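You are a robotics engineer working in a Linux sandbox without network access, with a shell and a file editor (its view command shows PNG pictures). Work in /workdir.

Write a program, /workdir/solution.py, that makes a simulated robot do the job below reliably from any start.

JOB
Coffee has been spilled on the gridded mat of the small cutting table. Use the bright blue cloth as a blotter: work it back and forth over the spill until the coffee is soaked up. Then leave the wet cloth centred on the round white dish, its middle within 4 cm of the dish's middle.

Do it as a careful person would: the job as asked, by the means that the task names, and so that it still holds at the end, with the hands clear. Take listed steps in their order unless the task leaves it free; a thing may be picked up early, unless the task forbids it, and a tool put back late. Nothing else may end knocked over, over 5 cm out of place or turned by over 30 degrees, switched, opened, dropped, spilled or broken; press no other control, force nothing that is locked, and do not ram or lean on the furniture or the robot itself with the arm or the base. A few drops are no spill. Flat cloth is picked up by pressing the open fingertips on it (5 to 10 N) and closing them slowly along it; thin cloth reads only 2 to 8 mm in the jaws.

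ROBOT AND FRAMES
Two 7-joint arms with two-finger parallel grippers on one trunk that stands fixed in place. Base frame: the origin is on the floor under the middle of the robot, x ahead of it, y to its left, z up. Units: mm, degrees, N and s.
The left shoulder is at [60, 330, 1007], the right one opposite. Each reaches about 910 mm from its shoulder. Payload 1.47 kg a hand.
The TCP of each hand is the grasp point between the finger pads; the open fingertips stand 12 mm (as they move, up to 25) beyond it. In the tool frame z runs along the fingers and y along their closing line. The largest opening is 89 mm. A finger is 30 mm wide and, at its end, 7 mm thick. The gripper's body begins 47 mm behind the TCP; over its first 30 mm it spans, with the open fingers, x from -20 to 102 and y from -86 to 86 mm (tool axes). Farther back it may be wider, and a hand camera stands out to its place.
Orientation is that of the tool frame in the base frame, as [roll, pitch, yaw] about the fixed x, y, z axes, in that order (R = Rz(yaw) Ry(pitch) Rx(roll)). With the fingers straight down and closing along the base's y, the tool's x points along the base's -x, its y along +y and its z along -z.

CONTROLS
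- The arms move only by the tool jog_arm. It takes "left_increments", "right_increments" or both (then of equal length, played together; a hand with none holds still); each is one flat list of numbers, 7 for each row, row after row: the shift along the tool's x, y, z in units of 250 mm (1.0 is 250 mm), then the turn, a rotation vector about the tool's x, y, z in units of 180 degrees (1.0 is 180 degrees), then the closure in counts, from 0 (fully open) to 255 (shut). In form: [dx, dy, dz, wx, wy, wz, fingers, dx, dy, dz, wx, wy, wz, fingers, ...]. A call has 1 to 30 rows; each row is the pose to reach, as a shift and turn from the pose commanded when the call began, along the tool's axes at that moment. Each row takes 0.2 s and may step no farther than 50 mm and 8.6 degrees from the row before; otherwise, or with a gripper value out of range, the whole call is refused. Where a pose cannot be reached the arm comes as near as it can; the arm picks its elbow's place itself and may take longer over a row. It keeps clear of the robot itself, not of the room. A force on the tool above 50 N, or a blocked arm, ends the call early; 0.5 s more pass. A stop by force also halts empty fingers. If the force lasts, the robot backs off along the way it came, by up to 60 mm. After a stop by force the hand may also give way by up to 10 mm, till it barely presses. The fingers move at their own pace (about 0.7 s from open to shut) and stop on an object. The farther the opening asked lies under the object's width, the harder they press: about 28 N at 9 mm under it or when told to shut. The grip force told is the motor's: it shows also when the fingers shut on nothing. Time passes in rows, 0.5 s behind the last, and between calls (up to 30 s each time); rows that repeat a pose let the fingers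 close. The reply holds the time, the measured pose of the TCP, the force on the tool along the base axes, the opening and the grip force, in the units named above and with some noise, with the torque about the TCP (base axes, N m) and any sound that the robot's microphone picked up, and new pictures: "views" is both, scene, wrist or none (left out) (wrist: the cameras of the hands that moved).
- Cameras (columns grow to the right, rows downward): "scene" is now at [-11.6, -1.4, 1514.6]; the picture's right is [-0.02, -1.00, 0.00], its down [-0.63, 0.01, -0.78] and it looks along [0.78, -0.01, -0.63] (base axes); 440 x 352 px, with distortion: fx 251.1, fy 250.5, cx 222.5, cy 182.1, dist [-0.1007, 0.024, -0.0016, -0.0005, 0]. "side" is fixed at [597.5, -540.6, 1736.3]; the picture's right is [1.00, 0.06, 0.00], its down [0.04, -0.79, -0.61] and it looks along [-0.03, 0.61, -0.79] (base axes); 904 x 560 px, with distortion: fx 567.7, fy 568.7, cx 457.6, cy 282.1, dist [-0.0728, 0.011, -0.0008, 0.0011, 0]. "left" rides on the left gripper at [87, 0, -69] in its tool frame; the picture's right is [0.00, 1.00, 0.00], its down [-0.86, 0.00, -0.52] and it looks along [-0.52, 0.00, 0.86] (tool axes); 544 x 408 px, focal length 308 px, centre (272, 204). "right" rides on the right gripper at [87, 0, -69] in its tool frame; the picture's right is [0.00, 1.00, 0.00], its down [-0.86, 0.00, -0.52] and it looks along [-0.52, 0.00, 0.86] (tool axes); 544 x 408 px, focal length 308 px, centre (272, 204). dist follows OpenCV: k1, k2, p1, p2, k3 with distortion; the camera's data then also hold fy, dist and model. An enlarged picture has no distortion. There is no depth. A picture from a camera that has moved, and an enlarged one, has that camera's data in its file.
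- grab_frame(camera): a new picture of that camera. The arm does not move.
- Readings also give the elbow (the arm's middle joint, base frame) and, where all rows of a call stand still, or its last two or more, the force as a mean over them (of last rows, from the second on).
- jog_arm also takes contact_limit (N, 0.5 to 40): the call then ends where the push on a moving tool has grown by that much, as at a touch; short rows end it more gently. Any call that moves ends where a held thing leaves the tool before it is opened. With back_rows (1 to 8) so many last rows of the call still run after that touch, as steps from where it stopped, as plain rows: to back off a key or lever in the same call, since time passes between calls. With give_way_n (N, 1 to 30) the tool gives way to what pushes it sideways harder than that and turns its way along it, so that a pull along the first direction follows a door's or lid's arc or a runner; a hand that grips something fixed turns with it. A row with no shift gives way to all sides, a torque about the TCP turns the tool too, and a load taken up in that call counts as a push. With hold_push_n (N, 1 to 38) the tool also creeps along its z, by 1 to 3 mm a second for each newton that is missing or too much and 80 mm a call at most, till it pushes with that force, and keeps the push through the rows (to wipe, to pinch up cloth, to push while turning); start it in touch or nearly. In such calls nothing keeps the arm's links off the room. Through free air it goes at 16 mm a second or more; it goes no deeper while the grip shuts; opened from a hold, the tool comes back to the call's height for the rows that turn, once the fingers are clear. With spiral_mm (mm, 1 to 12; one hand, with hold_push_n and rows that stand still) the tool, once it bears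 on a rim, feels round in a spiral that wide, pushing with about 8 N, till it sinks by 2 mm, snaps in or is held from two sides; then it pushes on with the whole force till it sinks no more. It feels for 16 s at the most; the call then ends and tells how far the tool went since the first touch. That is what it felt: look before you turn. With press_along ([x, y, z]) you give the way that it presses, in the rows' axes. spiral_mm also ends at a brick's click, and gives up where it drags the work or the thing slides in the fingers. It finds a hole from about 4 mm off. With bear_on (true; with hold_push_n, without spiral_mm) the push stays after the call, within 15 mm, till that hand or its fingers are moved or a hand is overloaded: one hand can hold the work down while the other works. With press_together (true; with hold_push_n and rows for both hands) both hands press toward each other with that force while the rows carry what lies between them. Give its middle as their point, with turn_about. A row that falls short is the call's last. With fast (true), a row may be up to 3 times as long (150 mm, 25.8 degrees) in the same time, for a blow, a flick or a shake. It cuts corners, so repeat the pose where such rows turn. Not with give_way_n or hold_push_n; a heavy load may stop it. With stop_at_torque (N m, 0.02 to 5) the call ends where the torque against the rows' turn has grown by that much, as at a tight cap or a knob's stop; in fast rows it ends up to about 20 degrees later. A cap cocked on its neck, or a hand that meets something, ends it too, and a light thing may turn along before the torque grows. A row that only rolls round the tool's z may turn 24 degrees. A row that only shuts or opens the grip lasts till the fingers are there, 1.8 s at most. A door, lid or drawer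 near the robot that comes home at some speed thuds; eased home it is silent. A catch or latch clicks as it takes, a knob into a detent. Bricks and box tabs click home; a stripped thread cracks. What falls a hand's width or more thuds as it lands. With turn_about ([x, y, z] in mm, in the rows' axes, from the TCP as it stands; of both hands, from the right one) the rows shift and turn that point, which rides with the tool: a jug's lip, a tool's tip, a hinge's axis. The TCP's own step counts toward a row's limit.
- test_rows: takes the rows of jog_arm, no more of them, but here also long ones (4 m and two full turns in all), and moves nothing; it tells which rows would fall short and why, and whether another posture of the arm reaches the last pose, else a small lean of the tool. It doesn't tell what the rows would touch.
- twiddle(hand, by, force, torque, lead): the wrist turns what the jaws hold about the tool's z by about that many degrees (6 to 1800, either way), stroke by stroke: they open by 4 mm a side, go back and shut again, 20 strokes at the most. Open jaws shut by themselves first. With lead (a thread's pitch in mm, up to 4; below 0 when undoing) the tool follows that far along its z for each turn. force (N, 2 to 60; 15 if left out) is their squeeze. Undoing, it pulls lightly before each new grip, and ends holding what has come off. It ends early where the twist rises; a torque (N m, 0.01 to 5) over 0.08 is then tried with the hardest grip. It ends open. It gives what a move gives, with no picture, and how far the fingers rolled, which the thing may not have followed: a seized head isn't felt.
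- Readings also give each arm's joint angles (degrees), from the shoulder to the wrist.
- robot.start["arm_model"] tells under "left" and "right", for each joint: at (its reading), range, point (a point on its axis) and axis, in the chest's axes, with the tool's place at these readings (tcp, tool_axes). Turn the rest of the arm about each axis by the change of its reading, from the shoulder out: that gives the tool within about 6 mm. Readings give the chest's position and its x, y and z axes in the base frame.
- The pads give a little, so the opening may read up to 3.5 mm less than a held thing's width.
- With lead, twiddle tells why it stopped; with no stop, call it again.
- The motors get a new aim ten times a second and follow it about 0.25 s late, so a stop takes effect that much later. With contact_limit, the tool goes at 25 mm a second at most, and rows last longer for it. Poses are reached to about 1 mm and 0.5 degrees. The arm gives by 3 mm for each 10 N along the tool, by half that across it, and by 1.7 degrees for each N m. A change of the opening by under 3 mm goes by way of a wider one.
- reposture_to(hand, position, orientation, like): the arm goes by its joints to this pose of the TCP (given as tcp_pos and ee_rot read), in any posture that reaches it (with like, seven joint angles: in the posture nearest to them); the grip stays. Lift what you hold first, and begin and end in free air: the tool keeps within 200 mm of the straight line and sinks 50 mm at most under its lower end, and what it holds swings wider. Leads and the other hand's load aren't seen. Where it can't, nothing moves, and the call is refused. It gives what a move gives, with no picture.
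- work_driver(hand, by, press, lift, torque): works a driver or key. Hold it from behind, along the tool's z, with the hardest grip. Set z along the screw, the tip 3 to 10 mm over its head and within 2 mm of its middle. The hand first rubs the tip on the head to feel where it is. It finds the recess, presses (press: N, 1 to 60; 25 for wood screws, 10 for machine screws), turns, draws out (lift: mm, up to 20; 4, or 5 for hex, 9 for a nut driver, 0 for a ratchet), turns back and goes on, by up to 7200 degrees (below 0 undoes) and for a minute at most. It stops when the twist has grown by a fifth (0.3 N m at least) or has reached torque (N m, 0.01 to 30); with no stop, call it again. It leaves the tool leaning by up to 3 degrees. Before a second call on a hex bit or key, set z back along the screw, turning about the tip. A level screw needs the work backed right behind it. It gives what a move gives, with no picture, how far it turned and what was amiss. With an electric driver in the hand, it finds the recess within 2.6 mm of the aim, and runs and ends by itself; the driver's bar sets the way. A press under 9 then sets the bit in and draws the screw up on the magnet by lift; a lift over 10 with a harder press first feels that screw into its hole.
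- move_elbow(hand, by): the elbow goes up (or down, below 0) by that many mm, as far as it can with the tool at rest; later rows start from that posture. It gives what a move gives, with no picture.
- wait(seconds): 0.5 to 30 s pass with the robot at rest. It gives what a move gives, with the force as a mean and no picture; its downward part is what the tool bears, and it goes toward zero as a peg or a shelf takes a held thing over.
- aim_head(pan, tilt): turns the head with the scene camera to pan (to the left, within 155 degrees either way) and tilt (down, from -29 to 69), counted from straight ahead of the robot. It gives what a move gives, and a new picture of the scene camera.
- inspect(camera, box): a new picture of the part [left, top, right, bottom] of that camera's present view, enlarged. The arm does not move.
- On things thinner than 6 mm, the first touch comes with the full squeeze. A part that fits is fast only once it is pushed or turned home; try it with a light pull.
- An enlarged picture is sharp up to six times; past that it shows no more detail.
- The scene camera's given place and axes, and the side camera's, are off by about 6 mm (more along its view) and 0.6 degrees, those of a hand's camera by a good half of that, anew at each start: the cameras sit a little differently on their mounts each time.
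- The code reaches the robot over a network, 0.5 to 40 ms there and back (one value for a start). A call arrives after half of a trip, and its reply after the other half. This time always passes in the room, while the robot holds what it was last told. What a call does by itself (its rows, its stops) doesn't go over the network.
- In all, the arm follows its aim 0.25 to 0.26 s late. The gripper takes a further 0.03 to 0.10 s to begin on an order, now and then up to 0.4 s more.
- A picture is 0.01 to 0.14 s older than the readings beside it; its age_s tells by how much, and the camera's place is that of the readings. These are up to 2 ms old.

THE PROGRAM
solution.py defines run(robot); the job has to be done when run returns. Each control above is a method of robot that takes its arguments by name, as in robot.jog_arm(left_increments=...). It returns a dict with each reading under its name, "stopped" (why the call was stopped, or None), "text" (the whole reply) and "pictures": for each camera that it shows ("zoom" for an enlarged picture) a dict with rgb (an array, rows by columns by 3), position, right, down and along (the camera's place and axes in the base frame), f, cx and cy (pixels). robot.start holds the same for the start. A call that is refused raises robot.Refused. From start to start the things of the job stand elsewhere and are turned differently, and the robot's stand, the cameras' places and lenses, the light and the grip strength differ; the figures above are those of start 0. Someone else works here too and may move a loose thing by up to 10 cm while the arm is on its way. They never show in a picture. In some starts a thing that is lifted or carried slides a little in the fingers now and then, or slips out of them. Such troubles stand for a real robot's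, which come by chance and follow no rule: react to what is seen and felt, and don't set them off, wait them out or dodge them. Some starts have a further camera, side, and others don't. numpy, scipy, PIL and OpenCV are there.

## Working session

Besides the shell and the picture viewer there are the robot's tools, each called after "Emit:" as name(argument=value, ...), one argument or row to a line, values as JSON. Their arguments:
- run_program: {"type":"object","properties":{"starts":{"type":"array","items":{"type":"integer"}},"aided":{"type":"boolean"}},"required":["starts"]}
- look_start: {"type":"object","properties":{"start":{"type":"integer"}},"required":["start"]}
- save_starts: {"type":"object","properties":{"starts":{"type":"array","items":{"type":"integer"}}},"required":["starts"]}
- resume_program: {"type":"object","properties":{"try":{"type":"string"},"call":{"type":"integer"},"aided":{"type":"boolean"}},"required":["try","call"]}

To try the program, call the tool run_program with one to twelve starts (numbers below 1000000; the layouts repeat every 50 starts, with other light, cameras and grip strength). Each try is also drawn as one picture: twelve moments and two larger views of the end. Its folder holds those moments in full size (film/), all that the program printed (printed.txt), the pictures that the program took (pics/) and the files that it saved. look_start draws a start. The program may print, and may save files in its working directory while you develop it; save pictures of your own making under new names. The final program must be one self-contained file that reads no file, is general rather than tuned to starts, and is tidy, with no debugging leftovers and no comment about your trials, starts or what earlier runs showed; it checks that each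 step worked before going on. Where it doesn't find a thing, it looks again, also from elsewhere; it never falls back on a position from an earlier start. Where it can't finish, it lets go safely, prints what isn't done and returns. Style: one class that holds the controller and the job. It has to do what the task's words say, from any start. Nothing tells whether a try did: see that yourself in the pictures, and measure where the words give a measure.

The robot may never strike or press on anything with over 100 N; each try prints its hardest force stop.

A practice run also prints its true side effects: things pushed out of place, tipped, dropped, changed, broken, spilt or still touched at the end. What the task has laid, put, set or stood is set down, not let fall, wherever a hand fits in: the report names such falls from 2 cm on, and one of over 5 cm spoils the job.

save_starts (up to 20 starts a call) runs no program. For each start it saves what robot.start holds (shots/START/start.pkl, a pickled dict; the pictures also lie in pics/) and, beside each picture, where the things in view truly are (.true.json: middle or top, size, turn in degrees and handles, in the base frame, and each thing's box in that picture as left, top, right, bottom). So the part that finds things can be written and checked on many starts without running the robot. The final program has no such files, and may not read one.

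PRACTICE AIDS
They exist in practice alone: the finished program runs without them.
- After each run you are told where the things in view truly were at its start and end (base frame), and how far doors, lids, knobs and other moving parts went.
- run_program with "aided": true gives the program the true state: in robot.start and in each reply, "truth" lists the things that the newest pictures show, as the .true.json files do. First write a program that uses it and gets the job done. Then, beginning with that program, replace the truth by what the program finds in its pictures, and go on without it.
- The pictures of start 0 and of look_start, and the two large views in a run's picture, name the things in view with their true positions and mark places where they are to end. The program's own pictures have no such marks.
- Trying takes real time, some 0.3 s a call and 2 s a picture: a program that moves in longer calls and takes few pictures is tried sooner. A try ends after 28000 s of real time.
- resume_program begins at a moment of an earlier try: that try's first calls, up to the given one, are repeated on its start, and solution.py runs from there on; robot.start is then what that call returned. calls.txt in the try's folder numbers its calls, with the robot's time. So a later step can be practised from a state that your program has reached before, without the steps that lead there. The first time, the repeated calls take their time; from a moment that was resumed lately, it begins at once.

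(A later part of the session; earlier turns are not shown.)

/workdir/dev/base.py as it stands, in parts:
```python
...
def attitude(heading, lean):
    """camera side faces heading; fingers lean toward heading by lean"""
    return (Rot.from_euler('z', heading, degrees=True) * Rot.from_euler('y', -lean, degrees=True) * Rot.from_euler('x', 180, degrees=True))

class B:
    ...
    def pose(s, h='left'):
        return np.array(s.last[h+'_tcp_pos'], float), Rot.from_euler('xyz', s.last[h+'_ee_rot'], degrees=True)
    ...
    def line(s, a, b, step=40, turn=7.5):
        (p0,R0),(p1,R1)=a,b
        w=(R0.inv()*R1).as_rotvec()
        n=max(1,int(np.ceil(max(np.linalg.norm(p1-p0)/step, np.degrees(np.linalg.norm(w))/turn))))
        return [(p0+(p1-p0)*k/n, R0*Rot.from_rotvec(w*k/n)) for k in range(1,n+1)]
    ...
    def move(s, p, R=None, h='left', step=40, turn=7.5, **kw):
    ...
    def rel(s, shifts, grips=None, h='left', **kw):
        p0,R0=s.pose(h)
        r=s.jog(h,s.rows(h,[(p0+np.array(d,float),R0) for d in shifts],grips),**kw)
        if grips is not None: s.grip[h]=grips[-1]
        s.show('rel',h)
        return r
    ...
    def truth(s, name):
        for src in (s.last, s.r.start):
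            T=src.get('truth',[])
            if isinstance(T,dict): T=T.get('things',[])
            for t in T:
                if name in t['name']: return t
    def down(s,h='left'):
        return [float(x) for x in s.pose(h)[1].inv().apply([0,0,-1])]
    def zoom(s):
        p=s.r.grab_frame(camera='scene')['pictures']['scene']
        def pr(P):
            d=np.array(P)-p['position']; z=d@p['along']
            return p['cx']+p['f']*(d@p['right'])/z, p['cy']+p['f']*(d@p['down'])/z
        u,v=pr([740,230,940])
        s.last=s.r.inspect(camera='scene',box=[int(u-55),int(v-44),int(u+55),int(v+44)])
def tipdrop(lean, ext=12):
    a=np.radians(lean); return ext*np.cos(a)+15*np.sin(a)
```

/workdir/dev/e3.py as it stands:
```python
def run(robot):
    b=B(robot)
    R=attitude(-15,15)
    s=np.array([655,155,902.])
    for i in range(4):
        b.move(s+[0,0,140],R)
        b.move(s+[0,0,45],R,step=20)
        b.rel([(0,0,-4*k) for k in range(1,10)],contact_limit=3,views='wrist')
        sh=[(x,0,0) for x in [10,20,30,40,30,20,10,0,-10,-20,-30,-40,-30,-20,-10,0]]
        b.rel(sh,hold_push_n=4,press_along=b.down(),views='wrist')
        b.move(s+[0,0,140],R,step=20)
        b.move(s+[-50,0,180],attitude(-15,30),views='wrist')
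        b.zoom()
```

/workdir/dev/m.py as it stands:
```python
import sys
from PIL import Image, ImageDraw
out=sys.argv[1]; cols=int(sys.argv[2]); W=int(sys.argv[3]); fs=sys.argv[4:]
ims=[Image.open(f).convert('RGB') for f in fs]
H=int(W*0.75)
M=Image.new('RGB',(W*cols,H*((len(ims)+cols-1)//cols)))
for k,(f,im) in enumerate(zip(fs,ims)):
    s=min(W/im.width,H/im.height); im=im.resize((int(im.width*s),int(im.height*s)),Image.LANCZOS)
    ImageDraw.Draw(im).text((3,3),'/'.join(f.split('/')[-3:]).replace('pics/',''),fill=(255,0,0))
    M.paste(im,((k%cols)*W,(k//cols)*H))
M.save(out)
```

```bash
cd /workdir; sed -i "s/s.last=s.r.inspect(camera='scene'/s.r.inspect(camera='scene'/" dev/base.py; cat dev/base.py dev/e3.py > solution.py; grep "^\[" runs/004_start0/printed.txt | cut -c1-200;  python3 dev/m.py v.png 3 500 $(ls runs/004_start0/pics/*.png | grep -v 000_ | grep -v side| tail -6); ls runs/004_start0/pics
```

```text
[30.0] move [ 655.  155. 1042.]: p=[655.3, 155.1, 1042.2] r=[-179.6, -14.7, -15.2] F=[1.8, -0.4, 0.2] w=7.7 gf=11.4 q=[31.2, 17.1, -17.4, 88.2, 5.4, 60.8, -2.0] stop=None
[31.6] move [655. 155. 947.]: p=[655.5, 154.9, 946.3] r=[180.0, -15.3, -15.1] F=[0.5, -0.5, -0.5] w=7.7 gf=11.1 q=[32.9, 20.2, -18.7, 100.2, 8.6, 45.5, -4.2] stop=None
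[33.3] rel: p=[656.5, 154.3, 932.2] r=[180.0, -15.3, -15.1] F=[-0.3, 0.4, 1.7] w=7.7 gf=11.1 q=[32.5, 21.3, -18.2, 101.1, 9.0, 43.6, -4.5] stop=stopped in row 6 (left hand): the force on the tool chan
[37.1] rel: p=[655.8, 155.0, 931.7] r=[179.9, -15.2, -15.1] F=[-0.9, 0.5, 4.1] w=7.7 gf=10.8 q=[31.6, 21.2, -17.2, 101.2, 8.6, 43.5, -4.3] stop=None
[38.8] move [ 655.  155. 1042.]: p=[655.0, 154.4, 1039.0] r=[180.0, -15.3, -15.1] F=[-0.4, 0.1, 0.1] w=7.7 gf=10.9 q=[31.4, 16.7, -17.5, 89.5, 5.7, 59.4, -2.1] stop=None
[40.0] move [ 605.  155. 1082.]: p=[605.7, 155.6, 1083.5] r=[179.9, -29.9, -14.9] F=[-0.1, -0.2, -1.1] w=7.7 gf=10.7 q=[35.6, -3.5, -17.0, 113.0, -4.1, 40.5, 5.8] stop=None
011_left.json
011_left.png
011_scene.json
011_scene.png
014_left.json
014_left.png
015_left.json
015_left.png
018_left.json
018_left.png
019_scene.json
019_scene.png
020_zoom.json
020_zoom.png
```

View /workdir/v.png

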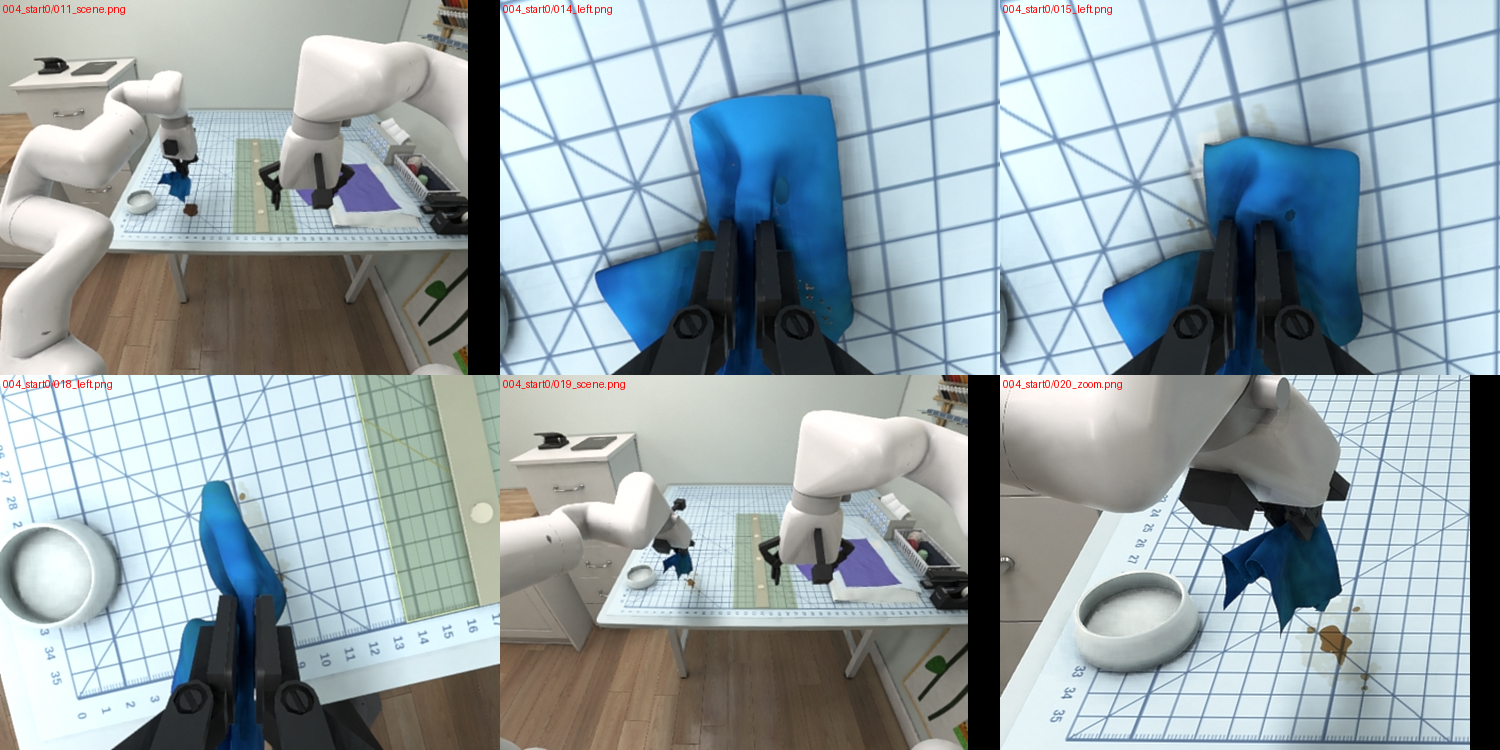

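Emit:
resume_program(
  try="003_start0",
  call=8,
  aided=true,
)

```text
start 0: the program ran to its end; ended at 74 s after 32 calls; force stops 0; side effects: blue batik is still touched; picture: runs/005_start0/film.png
truly, at the start (base frame, mm): blue batik piece middle [875.0, 210.0, 903.0]; pin dish middle [674.0, 324.0, 919.0], turned -131.0 degrees
truly, at the end (base frame, mm): blue batik piece middle [607.0, 159.0, 1034.0]; pin dish middle [674.0, 324.0, 919.0], turned -131.0 degrees; green quilting ruler middle [842.0, -100.0, 905.0], turned 178.0 degrees
.0}
       {'name': 'pin dish', 'centre': [674.0, 324.0, 919.0], 'yaw': -131.0, 'tilt': 0}
       {'name': 'green quilting ruler', 'centre': [842.0, -100.0, 905.0], 'yaw': 178.0, 'tilt': 0}
[67.7] rel: p=[655.1, 155.4, 932.4] r=[-179.9, -15.0, -14.8] F=[0.4, 0.7, 1.1] w=7.7 gf=10.8 q=[27.0, 20.5, -11.9, 101.3, 5.3, 43.6, -1.7] stop=stopped in row 6 (left hand): the force on the tool changed by as much as was asked; the commanded pose now lies on the row's line, as far along as the tool got
       {'name': 'blue batik piece', 'centre': [648.0, 161.0, 910.0], 'corners': [[657.0, 117.0, 905.0], [699.0, 135.0, 902.0], [660.0, 227.0, 904.0], [599.0, 181.0, 921.0]], 'top_z': 936.0}
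       {'name': 'pin dish', 'centre': [674.0, 324.0, 919.0], 'yaw': -131.0, 'tilt': 0}
       {'name': 'green quilting ruler', 'centre': [842.0, -100.0, 905.0], 'yaw': 178.0, 'tilt': 0}
[71.5] rel: p=[654.6, 155.3, 931.3] r=[180.0, -14.9, -14.8] F=[-1.5, 0.8, 4.5] w=7.7 gf=10.8 q=[26.3, 20.5, -11.1, 101.3, 5.0, 43.6, -1.6] stop=None
       {'name': 'blue batik piece', 'centre': [642.0, 161.0, 911.0], 'corners': [[638.0, 117.0, 915.0], [693.0, 167.0, 904.0], [628.0, 227.0, 904.0], [576.0, 171.0, 902.0]], 'top_z': 941.0}
       {'name': 'pin dish', 'centre': [674.0, 324.0, 919.0], 'yaw': -131.0, 'tilt': 0}
       {'name': 'green quilting ruler', 'centre': [842.0, -100.0, 905.0], 'yaw': 178.0, 'tilt': 0}
[73.2] move [ 655.  155. 1042.]: p=[654.6, 154.8, 1039.8] r=[-179.9, -15.0, -15.3] F=[0.1, 0.4, -0.3] w=7.7 gf=10.4 q=[25.9, 16.3, -11.0, 89.2, 3.4, 59.8, -0.9] stop=None
       {'name': 'blue batik piece', 'centre': [647.0, 162.0, 993.0], 'corners': [[657.0, 128.0, 966.0], [714.0, 157.0, 978.0], [647.0, 219.0, 977.0], [596.0, 178.0, 1029.0]], 'top_z': 1042.0}
       {'name': 'pin dish', 'centre': [674.0, 324.0, 919.0], 'yaw': -131.0, 'tilt': 0}
       {'name': 'green quilting ruler', 'centre': [842.0, -100.0, 905.0], 'yaw': 178.0, 'tilt': 0}
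[74.3] move [ 605.  155. 1082.]: p=[604.7, 154.9, 1081.6] r=[180.0, -30.0, -14.7] F=[-0.8, -0.2, -0.6] w=7.7 gf=11.1 q=[28.9, -3.5, -10.3, 113.6, -3.9, 40.0, 6.0] stop=None
       {'name': 'blue batik piece', 'centre': [607.0, 159.0, 1034.0], 'corners': [[664.0, 132.0, 1015.0], [677.0, 154.0, 1036.0], [599.0, 213.0, 1011.0], [549.0, 174.0, 1056.0]], 'top_z': 1074.0}
       {'name': 'pin dish', 'centre': [674.0, 324.0, 919.0], 'yaw': -131.0, 'tilt': 0}
       {'name': 'green quilting ruler', 'centre': [842.0, -100.0, 905.0], 'yaw': 178.0, 'tilt': 0}
```

```bash
cd /workdir; cat runs/005_start0/pics/*zoom.json | head -c 400; python3 dev/m.py v.png 2 640 runs/005_start0/pics/*zoom.png
```

```text
{"position": [-11.6, -1.4, 1514.6], "right": [-0.0156, -0.9999, 0.0], "down": [-0.6257, 0.0097, -0.78], "along": [0.7799, -0.0122, -0.6257], "f": 973.1, "cx": 479.8, "cy": 199.1, "age_s": 0.023}{"position": [-11.6, -1.5, 1514.6], "right": [-0.0156, -0.9999, 0.0], "down": [-0.6256, 0.0098, -0.78], "along": [0.7799, -0.0122, -0.6257], "f": 973.1, "cx": 479.8, "cy": 199.1, "age_s": 0.047}{"position":
```

View /workdir/v.png

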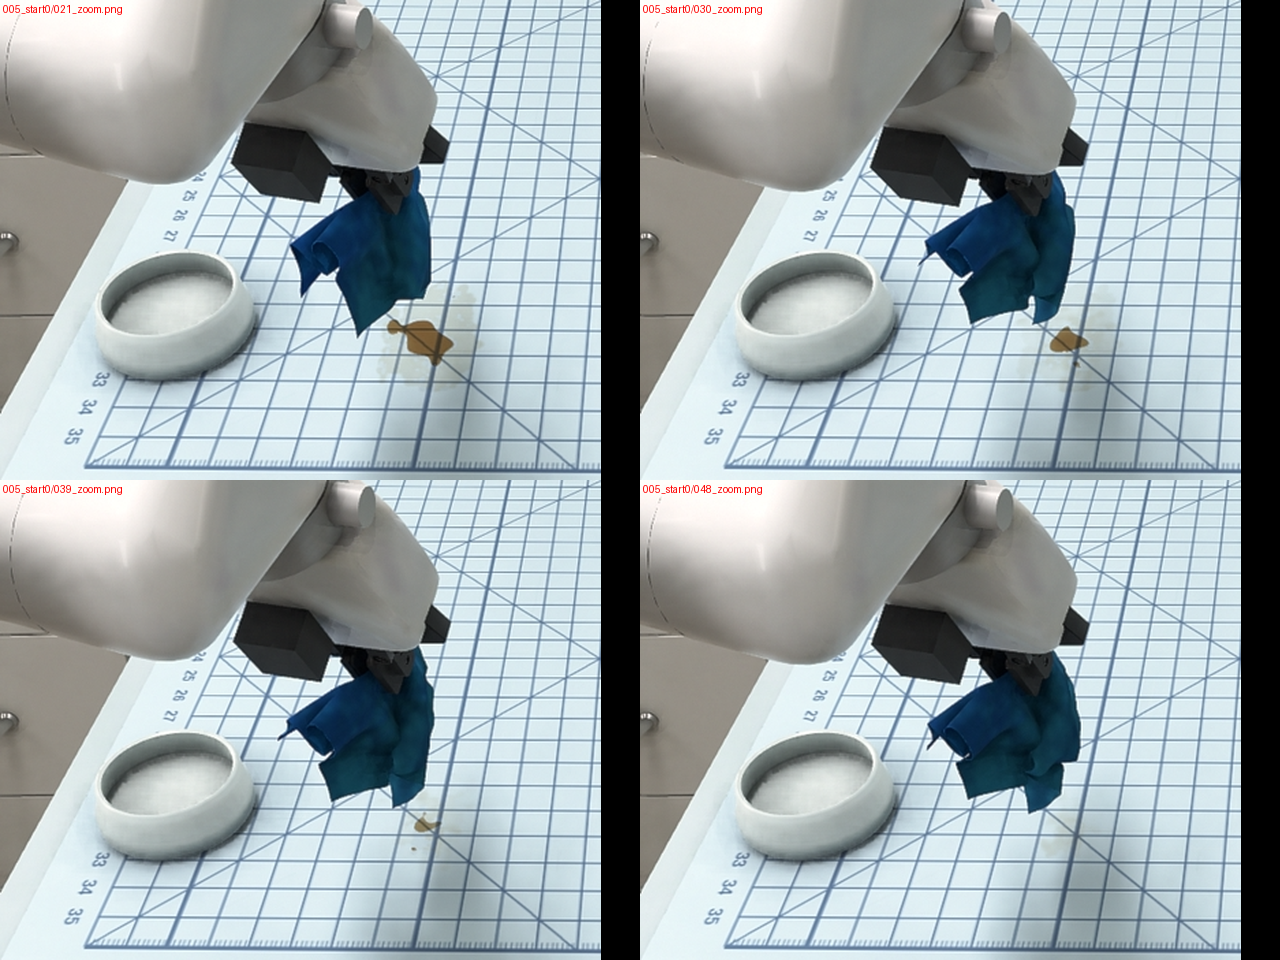

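```bash
cd /workdir && cat > dev/e4.py <<'E'
def run(robot):
    b=B(robot)
    R=attitude(0,10)
    d=np.array([674,324,902.])
    b.move([605,155,1090],R)
    b.move(d+[0,0,170],R,views='wrist')
    b.zoom()
    c=np.array(b.truth('batik')['centre']); off=c-b.pose()[0]; off[2]=0
    b.move(d-off+[0,0,80],R,step=15,views='wrist')
    b.zoom()
    b.rel([(0,0,-4*k) for k in range(1,9)],contact_limit=2,views='wrist')
    b.zoom()
    b.rel([(0,0,0)]*8,[230,210,190,170,150,130,130,130],views='wrist')
    b.zoom()
    b.rel([(0,0,12*k) for k in range(1,12)],views='wrist')
    b.grip['left']=0
    b.move([620,300,1180],attitude(0,30),views='wrist')
    b.zoom()
E
cat dev/base.py dev/e4.py > solution.py
```

```text
(no output)
```

Emit:
resume_program(
  try="005_start0",
  call=38,
  aided=true,
)

```text
start 0: the program ran to its end; ended at 89 s after 17 calls; force stops 0; side effects: none; picture: runs/006_start0/film.png
truly, at the start (base frame, mm): blue batik piece middle [875.0, 210.0, 903.0]; pin dish middle [674.0, 324.0, 919.0], turned -131.0 degrees
truly, at the end (base frame, mm): blue batik piece middle [675.0, 320.0, 932.0]; pin dish middle [676.0, 321.0, 919.0], turned -133.0 degrees
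82.0, 1008.0], [605.0, 341.0, 1019.0]], 'top_z': 1079.0}
       {'name': 'pin dish', 'centre': [674.0, 324.0, 919.0], 'yaw': -131.0, 'tilt': 0}
[79.4] move [684. 320. 982.]: p=[685.1, 319.6, 981.8] r=[-179.9, -9.9, 0.0] F=[0.2, -1.0, -0.6] w=7.7 gf=11.1 q=[12.6, 22.9, -14.3, 87.9, 6.3, 60.0, -2.9] stop=None
       {'name': 'blue batik piece', 'centre': [675.0, 323.0, 944.0], 'corners': [[680.0, 282.0, 924.0], [730.0, 299.0, 935.0], [674.0, 387.0, 937.0], [620.0, 336.0, 943.0]], 'top_z': 987.0}
       {'name': 'pin dish', 'centre': [674.0, 324.0, 919.0], 'yaw': -131.0, 'tilt': 0}
[81.6] rel: p=[685.1, 319.6, 950.3] r=[-179.9, -9.9, 0.0] F=[-0.3, 0.2, 0.3] w=7.7 gf=10.8 q=[12.5, 24.0, -13.9, 91.5, 6.7, 55.3, -3.1] stop=None
       {'name': 'blue batik piece', 'centre': [675.0, 323.0, 930.0], 'corners': [[670.0, 283.0, 916.0], [727.0, 303.0, 947.0], [672.0, 384.0, 941.0], [622.0, 332.0, 948.0]], 'top_z': 962.0}
       {'name': 'pin dish', 'centre': [674.0, 324.0, 919.0], 'yaw': -131.0, 'tilt': 0}
       {'name': 'green quilting ruler', 'centre': [842.0, -100.0, 905.0], 'yaw': 178.0, 'tilt': 0}
[84.6] rel: p=[684.7, 319.9, 950.2] r=[-179.9, -9.8, 0.0] F=[-0.3, 0.8, 0.3] w=44.0 gf=0.1 q=[12.5, 24.0, -14.0, 91.6, 6.7, 55.4, -3.1] stop=None
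       {'name': 'blue batik piece', 'centre': [675.0, 321.0, 930.0], 'corners': [[679.0, 276.0, 922.0], [721.0, 303.0, 943.0], [672.0, 380.0, 938.0], [617.0, 316.0, 953.0]], 'top_z': 958.0}
       {'name': 'pin dish', 'centre': [676.0, 321.0, 919.0], 'yaw': -133.0, 'tilt': 0}
       {'name': 'green quilting ruler', 'centre': [842.0, -100.0, 905.0], 'yaw': 178.0, 'tilt': 0}
[87.5] rel: p=[683.9, 319.7, 1080.4] r=[-179.9, -9.8, 0.0] F=[0.2, -0.8, -0.9] w=44.0 gf=0.0 q=[11.2, 22.8, -14.0, 71.8, 5.6, 76.3, -2.1] stop=None
       {'name': 'blue batik piece', 'centre': [675.0, 320.0, 932.0], 'corners': [[680.0, 276.0, 924.0], [726.0, 301.0, 949.0], [663.0, 381.0, 938.0], [616.0, 314.0, 951.0]], 'top_z': 956.0}
       {'name': 'pin dish', 'centre': [676.0, 321.0, 919.0], 'yaw': -133.0, 'tilt': 0}
[88.6] move [ 620  300 1180]: p=[620.0, 299.3, 1178.6] r=[-180.0, -30.0, 0.2] F=[1.1, -0.1, -0.3] w=88.5 gf=0.1 q=[16.9, -5.6, -12.2, 100.0, -4.2, 55.7, 6.0] stop=None
       {'name': 'blue batik piece', 'centre': [675.0, 320.0, 932.0], 'corners': [[680.0, 276.0, 924.0], [726.0, 301.0, 949.0], [663.0, 381.0, 938.0], [616.0, 314.0, 951.0]], 'top_z': 956.0}
       {'name': 'pin dish', 'centre': [676.0, 321.0, 919.0], 'yaw': -133.0, 'tilt': 0}
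```

```bash
cd /workdir; python3 dev/m.py v.png 4 400 $(ls runs/006_start0/pics/*.png | grep -E "left|zoom" | tail -12)
```

```text
(no output)
```

View /workdir/v.png

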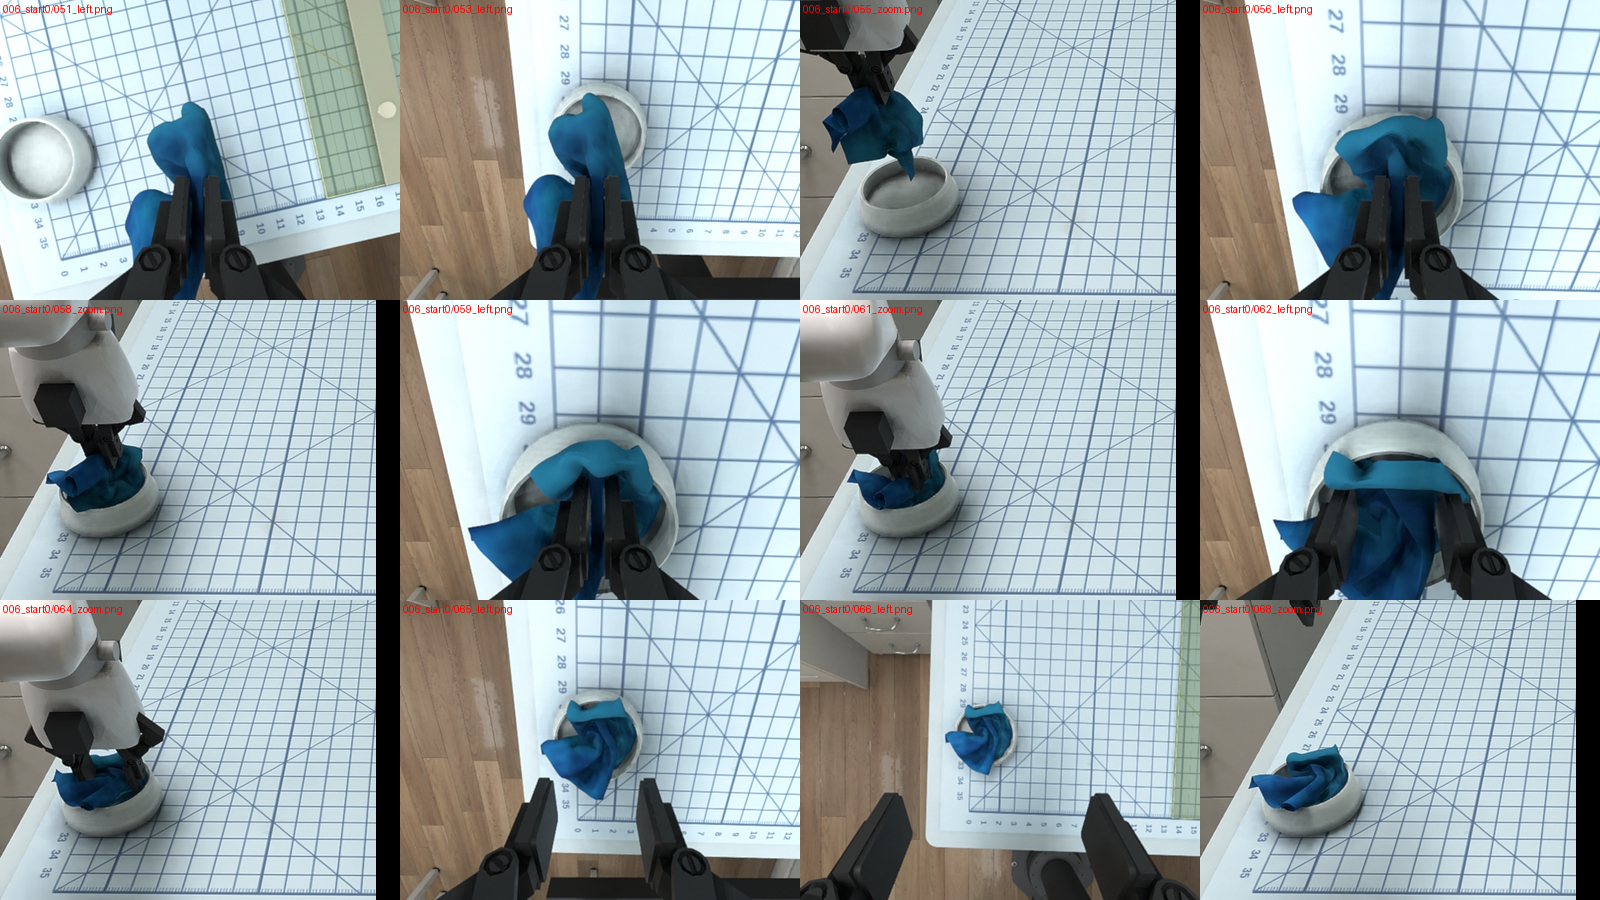

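```bash
cd /workdir && cat > dev/e5.py <<'E'
def run(robot):
    b=B(robot)
    P=np.array([520,170,1150.])
    cam=robot.start['pictures']['scene']['position']
    y=(P+[0,0,70]-cam); y/=np.linalg.norm(y)
    z=np.array([0,0,-1.]); z-=y*(z@y); z/=np.linalg.norm(z)
    y=-y
    R=Rot.from_matrix(np.c_[np.cross(y,z),y,z])
    b.move([430,230,1200], attitude(-90,0))
    b.move(P,R)
    def shot():
        p=robot.grab_frame(camera='scene')['pictures']['scene']
        q,Rq=b.pose()
        d=q+Rq.apply([0,0,-90])-p['position']; zz=d@p['along']
        u,v=p['cx']+p['f']*(d@p['right'])/zz, p['cy']+p['f']*(d@p['down'])/zz
        z=robot.inspect(camera='scene',box=[int(u-80),int(v-64),int(u+80),int(v+64)])['pictures']['zoom']
        return (z,q,Rq.as_matrix())
    a=shot()
    b.move(P,R*Rot.from_euler('z',-90,degrees=True))
    c=shot()
    pickle.dump([a,c],open('geom.pkl','wb'))
E
cat dev/base.py dev/e5.py > solution.py
```

```text
(no output)
```

Emit:
run_program(
  starts=[0],
  aided=true,
)

```text
start 0: the program ran to its end; ended at 10 s after 7 calls; force stops 0; side effects: none; picture: runs/007_start0/film.png
truly, at the start (base frame, mm): blue batik piece middle [875.0, 210.0, 903.0]; pin dish middle [674.0, 324.0, 919.0], turned -131.0 degrees
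truly, at the end (base frame, mm): blue batik piece middle [875.0, 210.0, 903.0]; pin dish middle [674.0, 324.0, 919.0], turned -131.0 degrees
[4.0] move [ 430  230 1200]: p=[429.2, 230.4, 1200.0] r=[179.8, -0.1, -89.8] F=[-0.1, 0.2, -0.2] w=88.4 gf=0.0 q=[39.4, -13.7, -19.5, 91.5, -4.5, 101.6, -70.2] stop=None
       {'name': 'blue batik piece', 'centre': [875.0, 210.0, 903.0], 'corners': [[943.0, 110.0, 902.0], [954.0, 304.0, 906.0], [808.0, 311.0, 902.0], [798.0, 121.0, 903.0]], 'top_z': 907.0}
       {'name': 'pin dish', 'centre': [674.0, 324.0, 919.0], 'yaw': -131.0, 'tilt': 0}
[6.3] move [ 520.  170. 1150.]: p=[520.2, 170.5, 1151.9] r=[152.5, 0.0, -72.1] F=[-0.5, 0.3, -0.3] w=88.4 gf=0.0 q=[19.6, 37.3, -23.4, 34.0, 30.2, 134.8, -57.7] stop=None
       {'name': 'blue batik piece', 'centre': [875.0, 210.0, 903.0], 'corners': [[943.0, 110.0, 902.0], [954.0, 304.0, 906.0], [808.0, 311.0, 902.0], [798.0, 121.0, 903.0]], 'top_z': 907.0}
       {'name': 'pin dish', 'centre': [674.0, 324.0, 919.0], 'yaw': -131.0, 'tilt': 0}
[9.5] move [ 520.  170. 1150.]: p=[520.6, 169.6, 1149.2] r=[-179.8, 28.1, 17.6] F=[-0.6, 0.8, -0.1] w=88.4 gf=0.2 q=[21.5, 40.2, -32.3, 30.8, 36.7, 137.6, 30.7] stop=None
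       {'name': 'blue batik piece', 'centre': [875.0, 210.0, 903.0], 'corners': [[943.0, 110.0, 902.0], [954.0, 304.0, 906.0], [808.0, 311.0, 902.0], [798.0, 121.0, 903.0]], 'top_z': 907.0}
       {'name': 'pin dish', 'centre': [674.0, 324.0, 919.0], 'yaw': -131.0, 'tilt': 0}
```

```bash
cd /workdir; python3 - <<'E'
import pickle, numpy as np, cv2
G=pickle.load(open('runs/007_start0/geom.pkl','rb'))
outs=[]
for (z,q,R),ax in zip(G,(0,1)):
    S=2
    a,b=np.meshgrid(np.arange(-150,150,1/S),np.arange(-260,50,1/S))
    P=np.zeros(a.shape+(3,)); P[...,ax]=a; P[...,2]=b
    W=P@R.T+q-z['position']; d=W@z['along']
    u=z['cx']+z['f']*(W@z['right'])/d; v=z['cy']+z['f']*(W@z['down'])/d
    im=cv2.remap(z['rgb'],u.astype('f4'),v.astype('f4'),cv2.INTER_CUBIC)[...,::-1].copy()
    for x in range(-150,150,25):
        cv2.line(im,((x+150)*S,0),((x+150)*S,2000),(0,0,255),1); cv2.putText(im,str(x),((x+150)*S+2,12),0,0.4,(0,0,255))
    for y in range(-250,50,25):
        cv2.line(im,(0,(y+260)*S),(2000,(y+260)*S),(0,0,255),1); cv2.putText(im,str(y),(2,(y+260)*S-2),0,0.4,(0,0,255))
    outs.append(im)
cv2.imwrite('v.png',np.hstack(outs))
E
```

```text
(no output)
```

View /workdir/v.png

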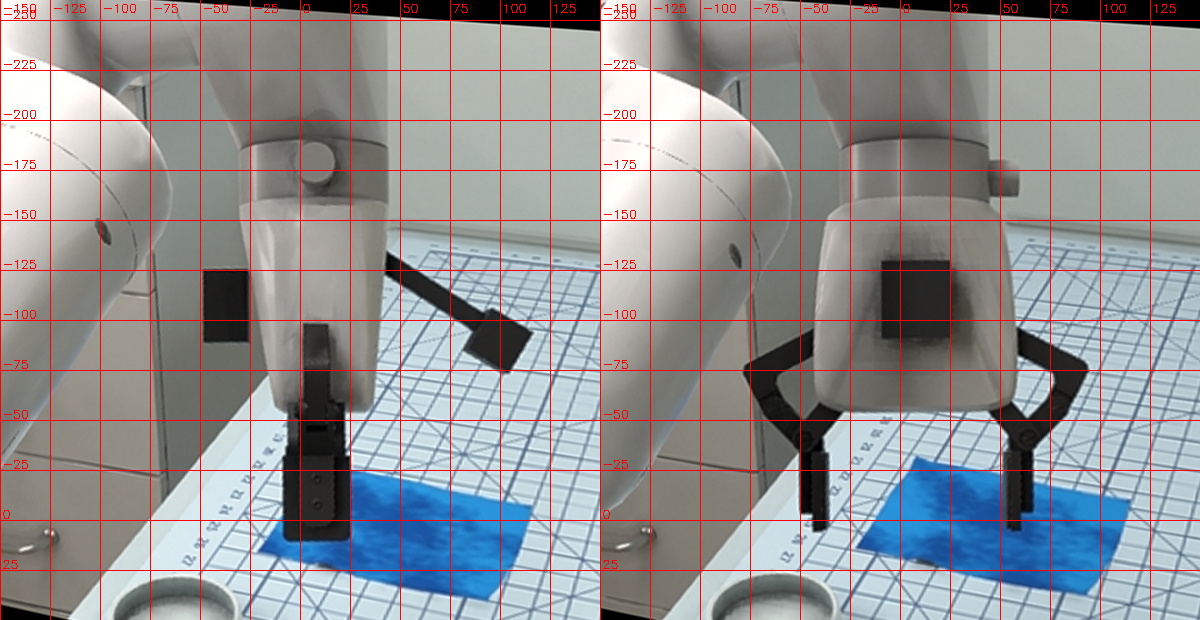

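```bash
cd /workdir && cat > dev/e6.py <<'E'
LOG=open('log.txt','w'); DATA=[]
def print(*a):
    LOG.write(' '.join(str(x) for x in a)+'\n'); LOG.flush()
TR={}
def keep(b,tag,rep,cam):
    T=rep.get('truth',[])
    for t in T: TR[t['name']]=t
    DATA.append(dict(tag=tag,pic=rep['pictures'][cam],truth=dict(TR),pose=(b.pose()[0],b.pose()[1].as_matrix()),w=b.last['left_grip_width']))
def wrist(b,tag):
    b.rel([(0,0,0)],views='wrist'); keep(b,tag,b.last,'left')
def zoom(b,tag,P,half=45):
    p=b.scene
    d=np.array(P)-p['position']; z=d@p['along']
    u,v=p['cx']+p['f']*(d@p['right'])/z, p['cy']+p['f']*(d@p['down'])/z
    keep(b,tag,b.r.inspect(camera='scene',box=[int(u-half),int(v-half*.8),int(u+half),int(v+half*.8)]),'zoom')
def lean_for(p,margin=14):
    for ln in range(10,41,2):
        a=np.radians(ln); wz=p[2]-1007-76*np.sin(a)+247*np.cos(a)
        r=np.sqrt(648.8**2-wz**2)+76*np.cos(a)+247*np.sin(a)
        if np.hypot(p[0]-60,p[1]-330)<r-margin: return ln,0
    return 40,np.hypot(p[0]-60,p[1]-330)-(r-margin)
def head(p): return np.degrees(np.arctan2(p[1]-330,p[0]-60))
def run(robot):
    b=B(robot)
    b.move([420,230,1200], attitude(-90,0))
    b.move([600,230,1220], attitude(0,45))
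    wrist(b,'lookout')
    r=robot.aim_head(pan=15,tilt=38); b.last=r; keep(b,'scene',r,'scene'); b.scene=r['pictures']['scene']
    c=np.array(TR['blue batik piece']['centre']); s=c+[-226,-58,-1]
    zoom(b,'zoom0',s+[60,70,0],60)
    b.move([c[0]-170,c[1]+20,1200], attitude(0,30)); wrist(b,'survey')
    for k in range(3):
        c=np.array(TR['blue batik piece']['centre'])
        ln,short=lean_for([c[0],c[1],920]); hd=head(c); u=np.array([np.cos(np.radians(hd)),np.sin(np.radians(hd)),0])
        R=attitude(hd,ln); g=c-u*short; g[2]=902+tipdrop(ln)
        b.move(g-u*30+[0,0,90],R); wrist(b,'hover')
        if np.linalg.norm(np.array(TR['blue batik piece']['centre'])-c)<8: break
    b.move(g+[0,0,12],R,step=25)
    b.rel([(0,0,-4*k) for k in range(1,8)],contact_limit=3)
    gr=[0,0,0]+list(np.linspace(15,255,17).astype(int))+[255]*3
    b.rel([(0,0,0)]*len(gr),gr,hold_push_n=7,press_along=b.down())
    b.rel([-u*3*k+[0,0,15*k] for k in range(1,11)]); wrist(b,'lifted')
    R=attitude(head(s),15)
    for i in range(3):
        b.move(s+[0,0,150],R); wrist(b,'above')
        b.move(s+[0,0,45],R,step=20)
        b.rel([(0,0,-4*k) for k in range(1,10)],contact_limit=3)
        for lanes in ([0,15],[-15,0]):
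            p=b.pose()[0]; sh=[]
            for y in lanes:
                sh+=[(s[0]+x-p[0],s[1]+y-p[1],0) for x in [15,30,42,42,30,15,0,-15,-30,-42,-42,-30,-15,0]]
            b.rel(sh,hold_push_n=3,press_along=b.down())
        b.move(s+[0,0,150],R,step=20)
        b.move(s+[60,-90,170],R); wrist(b,f'check{i}')
        zoom(b,f'zcheck{i}',s,37)
    for k in range(3):
        d=np.array(TR['pin dish']['centre']); d[2]=902
        ln,_=lean_for(d+[0,0,160]); R=attitude(head(d),ln)
        b.move(d+[-20,-110,170],R); wrist(b,'beside'); zoom(b,'zbeside',d+[0,-50,60],50)
        b.move(d+[0,0,160],R); wrist(b,'overdish'); zoom(b,'zover',d+[0,0,70],45)
        if np.linalg.norm(np.array(TR['pin dish']['centre'])[:2]-d[:2])<8: break
    b.move(d+[0,0,85],R,step=15); wrist(b,'low')
    b.rel([(0,0,-4*k) for k in range(1,10)],contact_limit=2)
    b.rel([(0,0,0)]*6,[230,210,190,170,150,150])
    b.rel([(0,0,12*k) for k in range(1,10)])
    b.grip['left']=0
    b.move(d+[-60,-20,240],attitude(0,30)); wrist(b,'final'); zoom(b,'zfinal',d+[0,0,30],37)
    pickle.dump(DATA,open('data.pkl','wb'))
E
cat dev/base.py dev/e6.py > solution.py
```

```text
(no output)
```

Emit:
run_program(
  starts=[1,2,3,4,5,6,7,9,12,13,14,17],
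  aided=true,
)

```text
start 1: the program ran to its end; ended at 116 s after 58 calls; force stops 0; side effects: none; picture: runs/008_start1/film.png
truly, at the start (base frame, mm): blue batik piece middle [875.0, 210.0, 903.0]; pin dish middle [731.0, 289.0, 919.0], turned -126.0 degrees
truly, at the end (base frame, mm): blue batik piece middle [725.0, 295.0, 935.0]; pin dish middle [731.0, 289.0, 919.0], turned -126.0 degrees

start 2: the program ran to its end; ended at 119 s after 58 calls; force stops 0; side effects: none; picture: runs/008_start2/film.png
truly, at the start (base frame, mm): blue batik piece middle [925.0, 160.0, 903.0]; pin dish middle [772.0, 306.0, 919.0], turned 17.0 degrees
truly, at the end (base frame, mm): blue batik piece middle [781.0, 311.0, 931.0]; pin dish middle [772.0, 306.0, 919.0], turned 17.0 degrees

start 3: the program ran to its end; ended at 117 s after 58 calls; force stops 0; side effects: none; picture: runs/008_start3/film.png
truly, at the start (base frame, mm): blue batik piece middle [875.0, 210.0, 903.0]; pin dish middle [662.0, 288.0, 919.0], turned -155.0 degrees
truly, at the end (base frame, mm): blue batik piece middle [655.0, 288.0, 930.0]; pin dish middle [662.0, 288.0, 919.0], turned -155.0 degrees

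start 4: the program ran to its end; ended at 124 s after 58 calls; force stops 0; side effects: none; picture: runs/008_start4/film.png
truly, at the start (base frame, mm): blue batik piece middle [875.0, 160.0, 903.0]; pin dish middle [585.0, 247.0, 919.0], turned 166.0 degrees
truly, at the end (base frame, mm): blue batik piece middle [590.0, 261.0, 932.0]; pin dish middle [585.0, 247.0, 919.0], turned 166.0 degrees

start 5: the program ran to its end; ended at 117 s after 58 calls; force stops 0; side effects: none; picture: runs/008_start5/film.png
truly, at the start (base frame, mm): blue batik piece middle [825.0, 210.0, 903.0]; pin dish middle [658.0, 363.0, 919.0], turned 141.0 degrees
truly, at the end (base frame, mm): blue batik piece middle [654.0, 366.0, 933.0]; pin dish middle [658.0, 363.0, 919.0], turned 141.0 degrees

start 6: the program ran to its end; ended at 118 s after 58 calls; force stops 0; side effects: none; picture: runs/008_start6/film.png
truly, at the start (base frame, mm): blue batik piece middle [825.0, 160.0, 903.0]; pin dish middle [630.0, 249.0, 919.0], turned -129.0 degrees
truly, at the end (base frame, mm): blue batik piece middle [626.0, 248.0, 935.0]; pin dish middle [630.0, 249.0, 919.0], turned -129.0 degrees

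start 7: the program ran to its end; ended at 118 s after 58 calls; force stops 0; side effects: none; picture: runs/008_start7/film.png
truly, at the start (base frame, mm): blue batik piece middle [875.0, 260.0, 903.0]; pin dish middle [663.0, 359.0, 919.0], turned 147.0 degrees
truly, at the end (base frame, mm): blue batik piece middle [666.0, 357.0, 931.0]; pin dish middle [663.0, 359.0, 919.0], turned 147.0 degrees

start 9: the program ran to its end; ended at 118 s after 58 calls; force stops 0; side effects: none; picture: runs/008_start9/film.png
truly, at the start (base frame, mm): blue batik piece middle [925.0, 160.0, 903.0]; pin dish middle [758.0, 306.0, 919.0], turned 75.0 degrees
truly, at the end (base frame, mm): blue batik piece middle [768.0, 306.0, 931.0]; pin dish middle [758.0, 306.0, 919.0], turned 75.0 degrees

start 12: the program ran to its end; ended at 123 s after 58 calls; force stops 0; side effects: none; picture: runs/008_start12/film.png
truly, at the start (base frame, mm): blue batik piece middle [875.0, 210.0, 903.0]; pin dish middle [745.0, 261.0, 919.0], turned 8.0 degrees
truly, at the end (base frame, mm): blue batik piece middle [742.0, 264.0, 931.0]; pin dish middle [745.0, 261.0, 919.0], turned 8.0 degrees; green quilting ruler middle [842.0, -100.0, 905.0], turned 178.0 degrees

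start 13: the program ran to its end; ended at 114 s after 58 calls; force stops 0; side effects: none; picture: runs/008_start13/film.png
truly, at the start (base frame, mm): blue batik piece middle [875.0, 210.0, 903.0]; pin dish middle [598.0, 280.0, 919.0], turned 64.0 degrees
truly, at the end (base frame, mm): blue batik piece middle [588.0, 282.0, 931.0]; pin dish middle [598.0, 280.0, 919.0], turned 64.0 degrees

start 14: the program ran to its end; ended at 115 s after 58 calls; force stops 0; side effects: none; picture: runs/008_start14/film.png
truly, at the start (base frame, mm): blue batik piece middle [925.0, 260.0, 903.0]; pin dish middle [628.0, 403.0, 919.0], turned 172.0 degrees
truly, at the end (base frame, mm): blue batik piece middle [627.0, 399.0, 935.0]; pin dish middle [628.0, 403.0, 919.0], turned 172.0 degrees

start 17: the program ran to its end; ended at 127 s after 58 calls; force stops 0; side effects: none; picture: runs/008_start17/film.png
truly, at the start (base frame, mm): blue batik piece middle [925.0, 160.0, 903.0]; pin dish middle [634.0, 291.0, 919.0], turned -133.0 degrees
truly, at the end (base frame, mm): blue batik piece middle [637.0, 290.0, 930.0]; pin dish middle [634.0, 291.0, 919.0], turned -133.0 degrees
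```

```bash
cd /workdir; cat > dev/lib.py <<'E'
import pickle, glob, numpy as np, cv2
def load(run): 
    return {int(f.split('start')[1].split('/')[0]):pickle.load(open(f,'rb')) for f in glob.glob(f'/workdir/runs/{run}_start*/data.pkl')}
def rect(pic,c,z,half,S=1.0):
    a,b=np.meshgrid(np.arange(half,-half,-1/S),np.arange(half,-half,-1/S))
    W=np.dstack([c[0]+b,c[1]+a,np.full_like(a,z)])-pic['position']; d=W@pic['along']
    u=pic['cx']+pic['f']*(W@pic['right'])/d; v=pic['cy']+pic.get('fy',pic['f'])*(W@pic['down'])/d
    return cv2.remap(pic['rgb'],u.astype('f4'),v.astype('f4'),cv2.INTER_LINEAR)
def grid(ims,cols,out='/workdir/v.png'):
    while len(ims)%cols: ims.append(np.zeros_like(ims[0]))
    cv2.imwrite(out,np.vstack([np.hstack(ims[i:i+cols]) for i in range(0,len(ims),cols)])[...,::-1])
def label(im,t): 
    im=np.ascontiguousarray(im); cv2.putText(im,str(t),(2,12),0,0.4,(255,0,0)); return im
E
python3 - <<'E'
import sys; sys.path.insert(0,'dev')
from lib import *
D=load('008'); ims=[]
for k in sorted(D):
    c=np.array(D[k][1]['truth']['blue batik piece']['centre']); s=c+[-226,-58,-1]
    for tag in ['zcheck0','zcheck1','zcheck2','check0','check2']:
        e=[e for e in D[k] if e['tag']==tag][0]
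        ims.append(label(rect(e['pic'],s,902,85,1.0),f'{k} {tag}'))
grid(ims,10)
E
for k in 1 2 3 4 5 6 7 9 12 13 14 17; do echo $k $(grep -o " w=[0-9.]*" runs/008_start$k/log.txt | uniq | tr -d '\n' | cut -c1-150); done
```

```text
1 w=88.8 w=2.3 w=36.3 w=88.8
2 w=89.0 w=2.5 w=36.7 w=88.4
3 w=88.7 w=6.8 w=6.2 w=6.4 w=5.7 w=2.4 w=36.4 w=88.9
4 w=88.8 w=6.4 w=5.9 w=1.9 w=36.3 w=89.0
5 w=88.9 w=2.4 w=36.5 w=88.2
6 w=88.8 w=2.4 w=36.6 w=88.5
7 w=88.7 w=6.9 w=36.6 w=88.1
9 w=88.8 w=2.5 w=36.5 w=88.7
12 w=88.8 w=6.4 w=6.0 w=36.8 w=88.4
13 w=88.6 w=6.2 w=2.1 w=2.3 w=37.3 w=88.5
14 w=88.7 w=7.1 w=36.7 w=88.8
17 w=88.7 w=2.3 w=36.3 w=36.7 w=88.9
```

View /workdir/v.png

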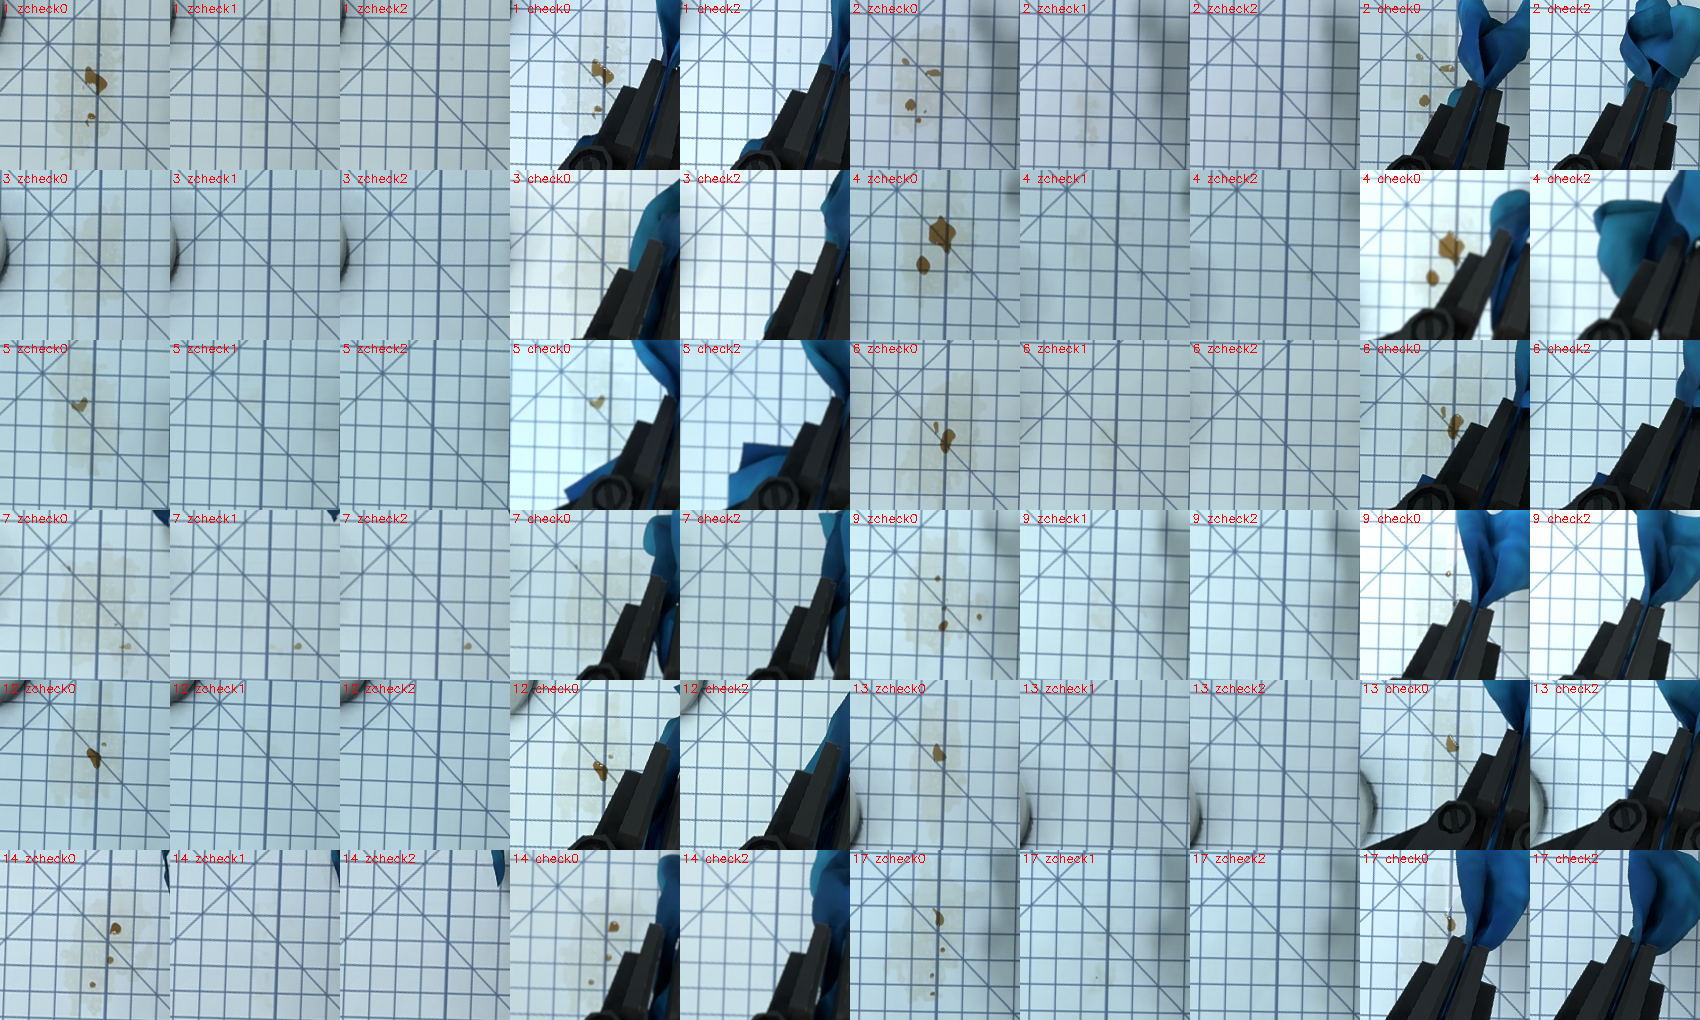

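```bash
cd /workdir; python3 - <<'E'
import sys; sys.path.insert(0,'dev')
from lib import *
D=load('008'); ims=[]
for k in [2,4,6,14,17]:
    for tag in ['lookout','survey','hover','beside','overdish','zover','final']:
        e=[e for e in D[k] if e['tag']==tag][0]
        ims.append(label(cv2.resize(e['pic']['rgb'],(256,192),interpolation=cv2.INTER_AREA),f'{k} {tag}'))
grid(ims,7)
ims=[]
for k in sorted(D):
    d=np.array(D[k][1]['truth']['pin dish']['centre'])
    for tag in ['survey','zoom0','beside','overdish','zover','final']:
        e=[e for e in D[k] if e['tag']==tag][0]
        ims.append(label(rect(e['pic'],d,937,72,1.0),f'{k} {tag}'))
grid(ims,12,'v2.png')
E
```

```text
(no output)
```

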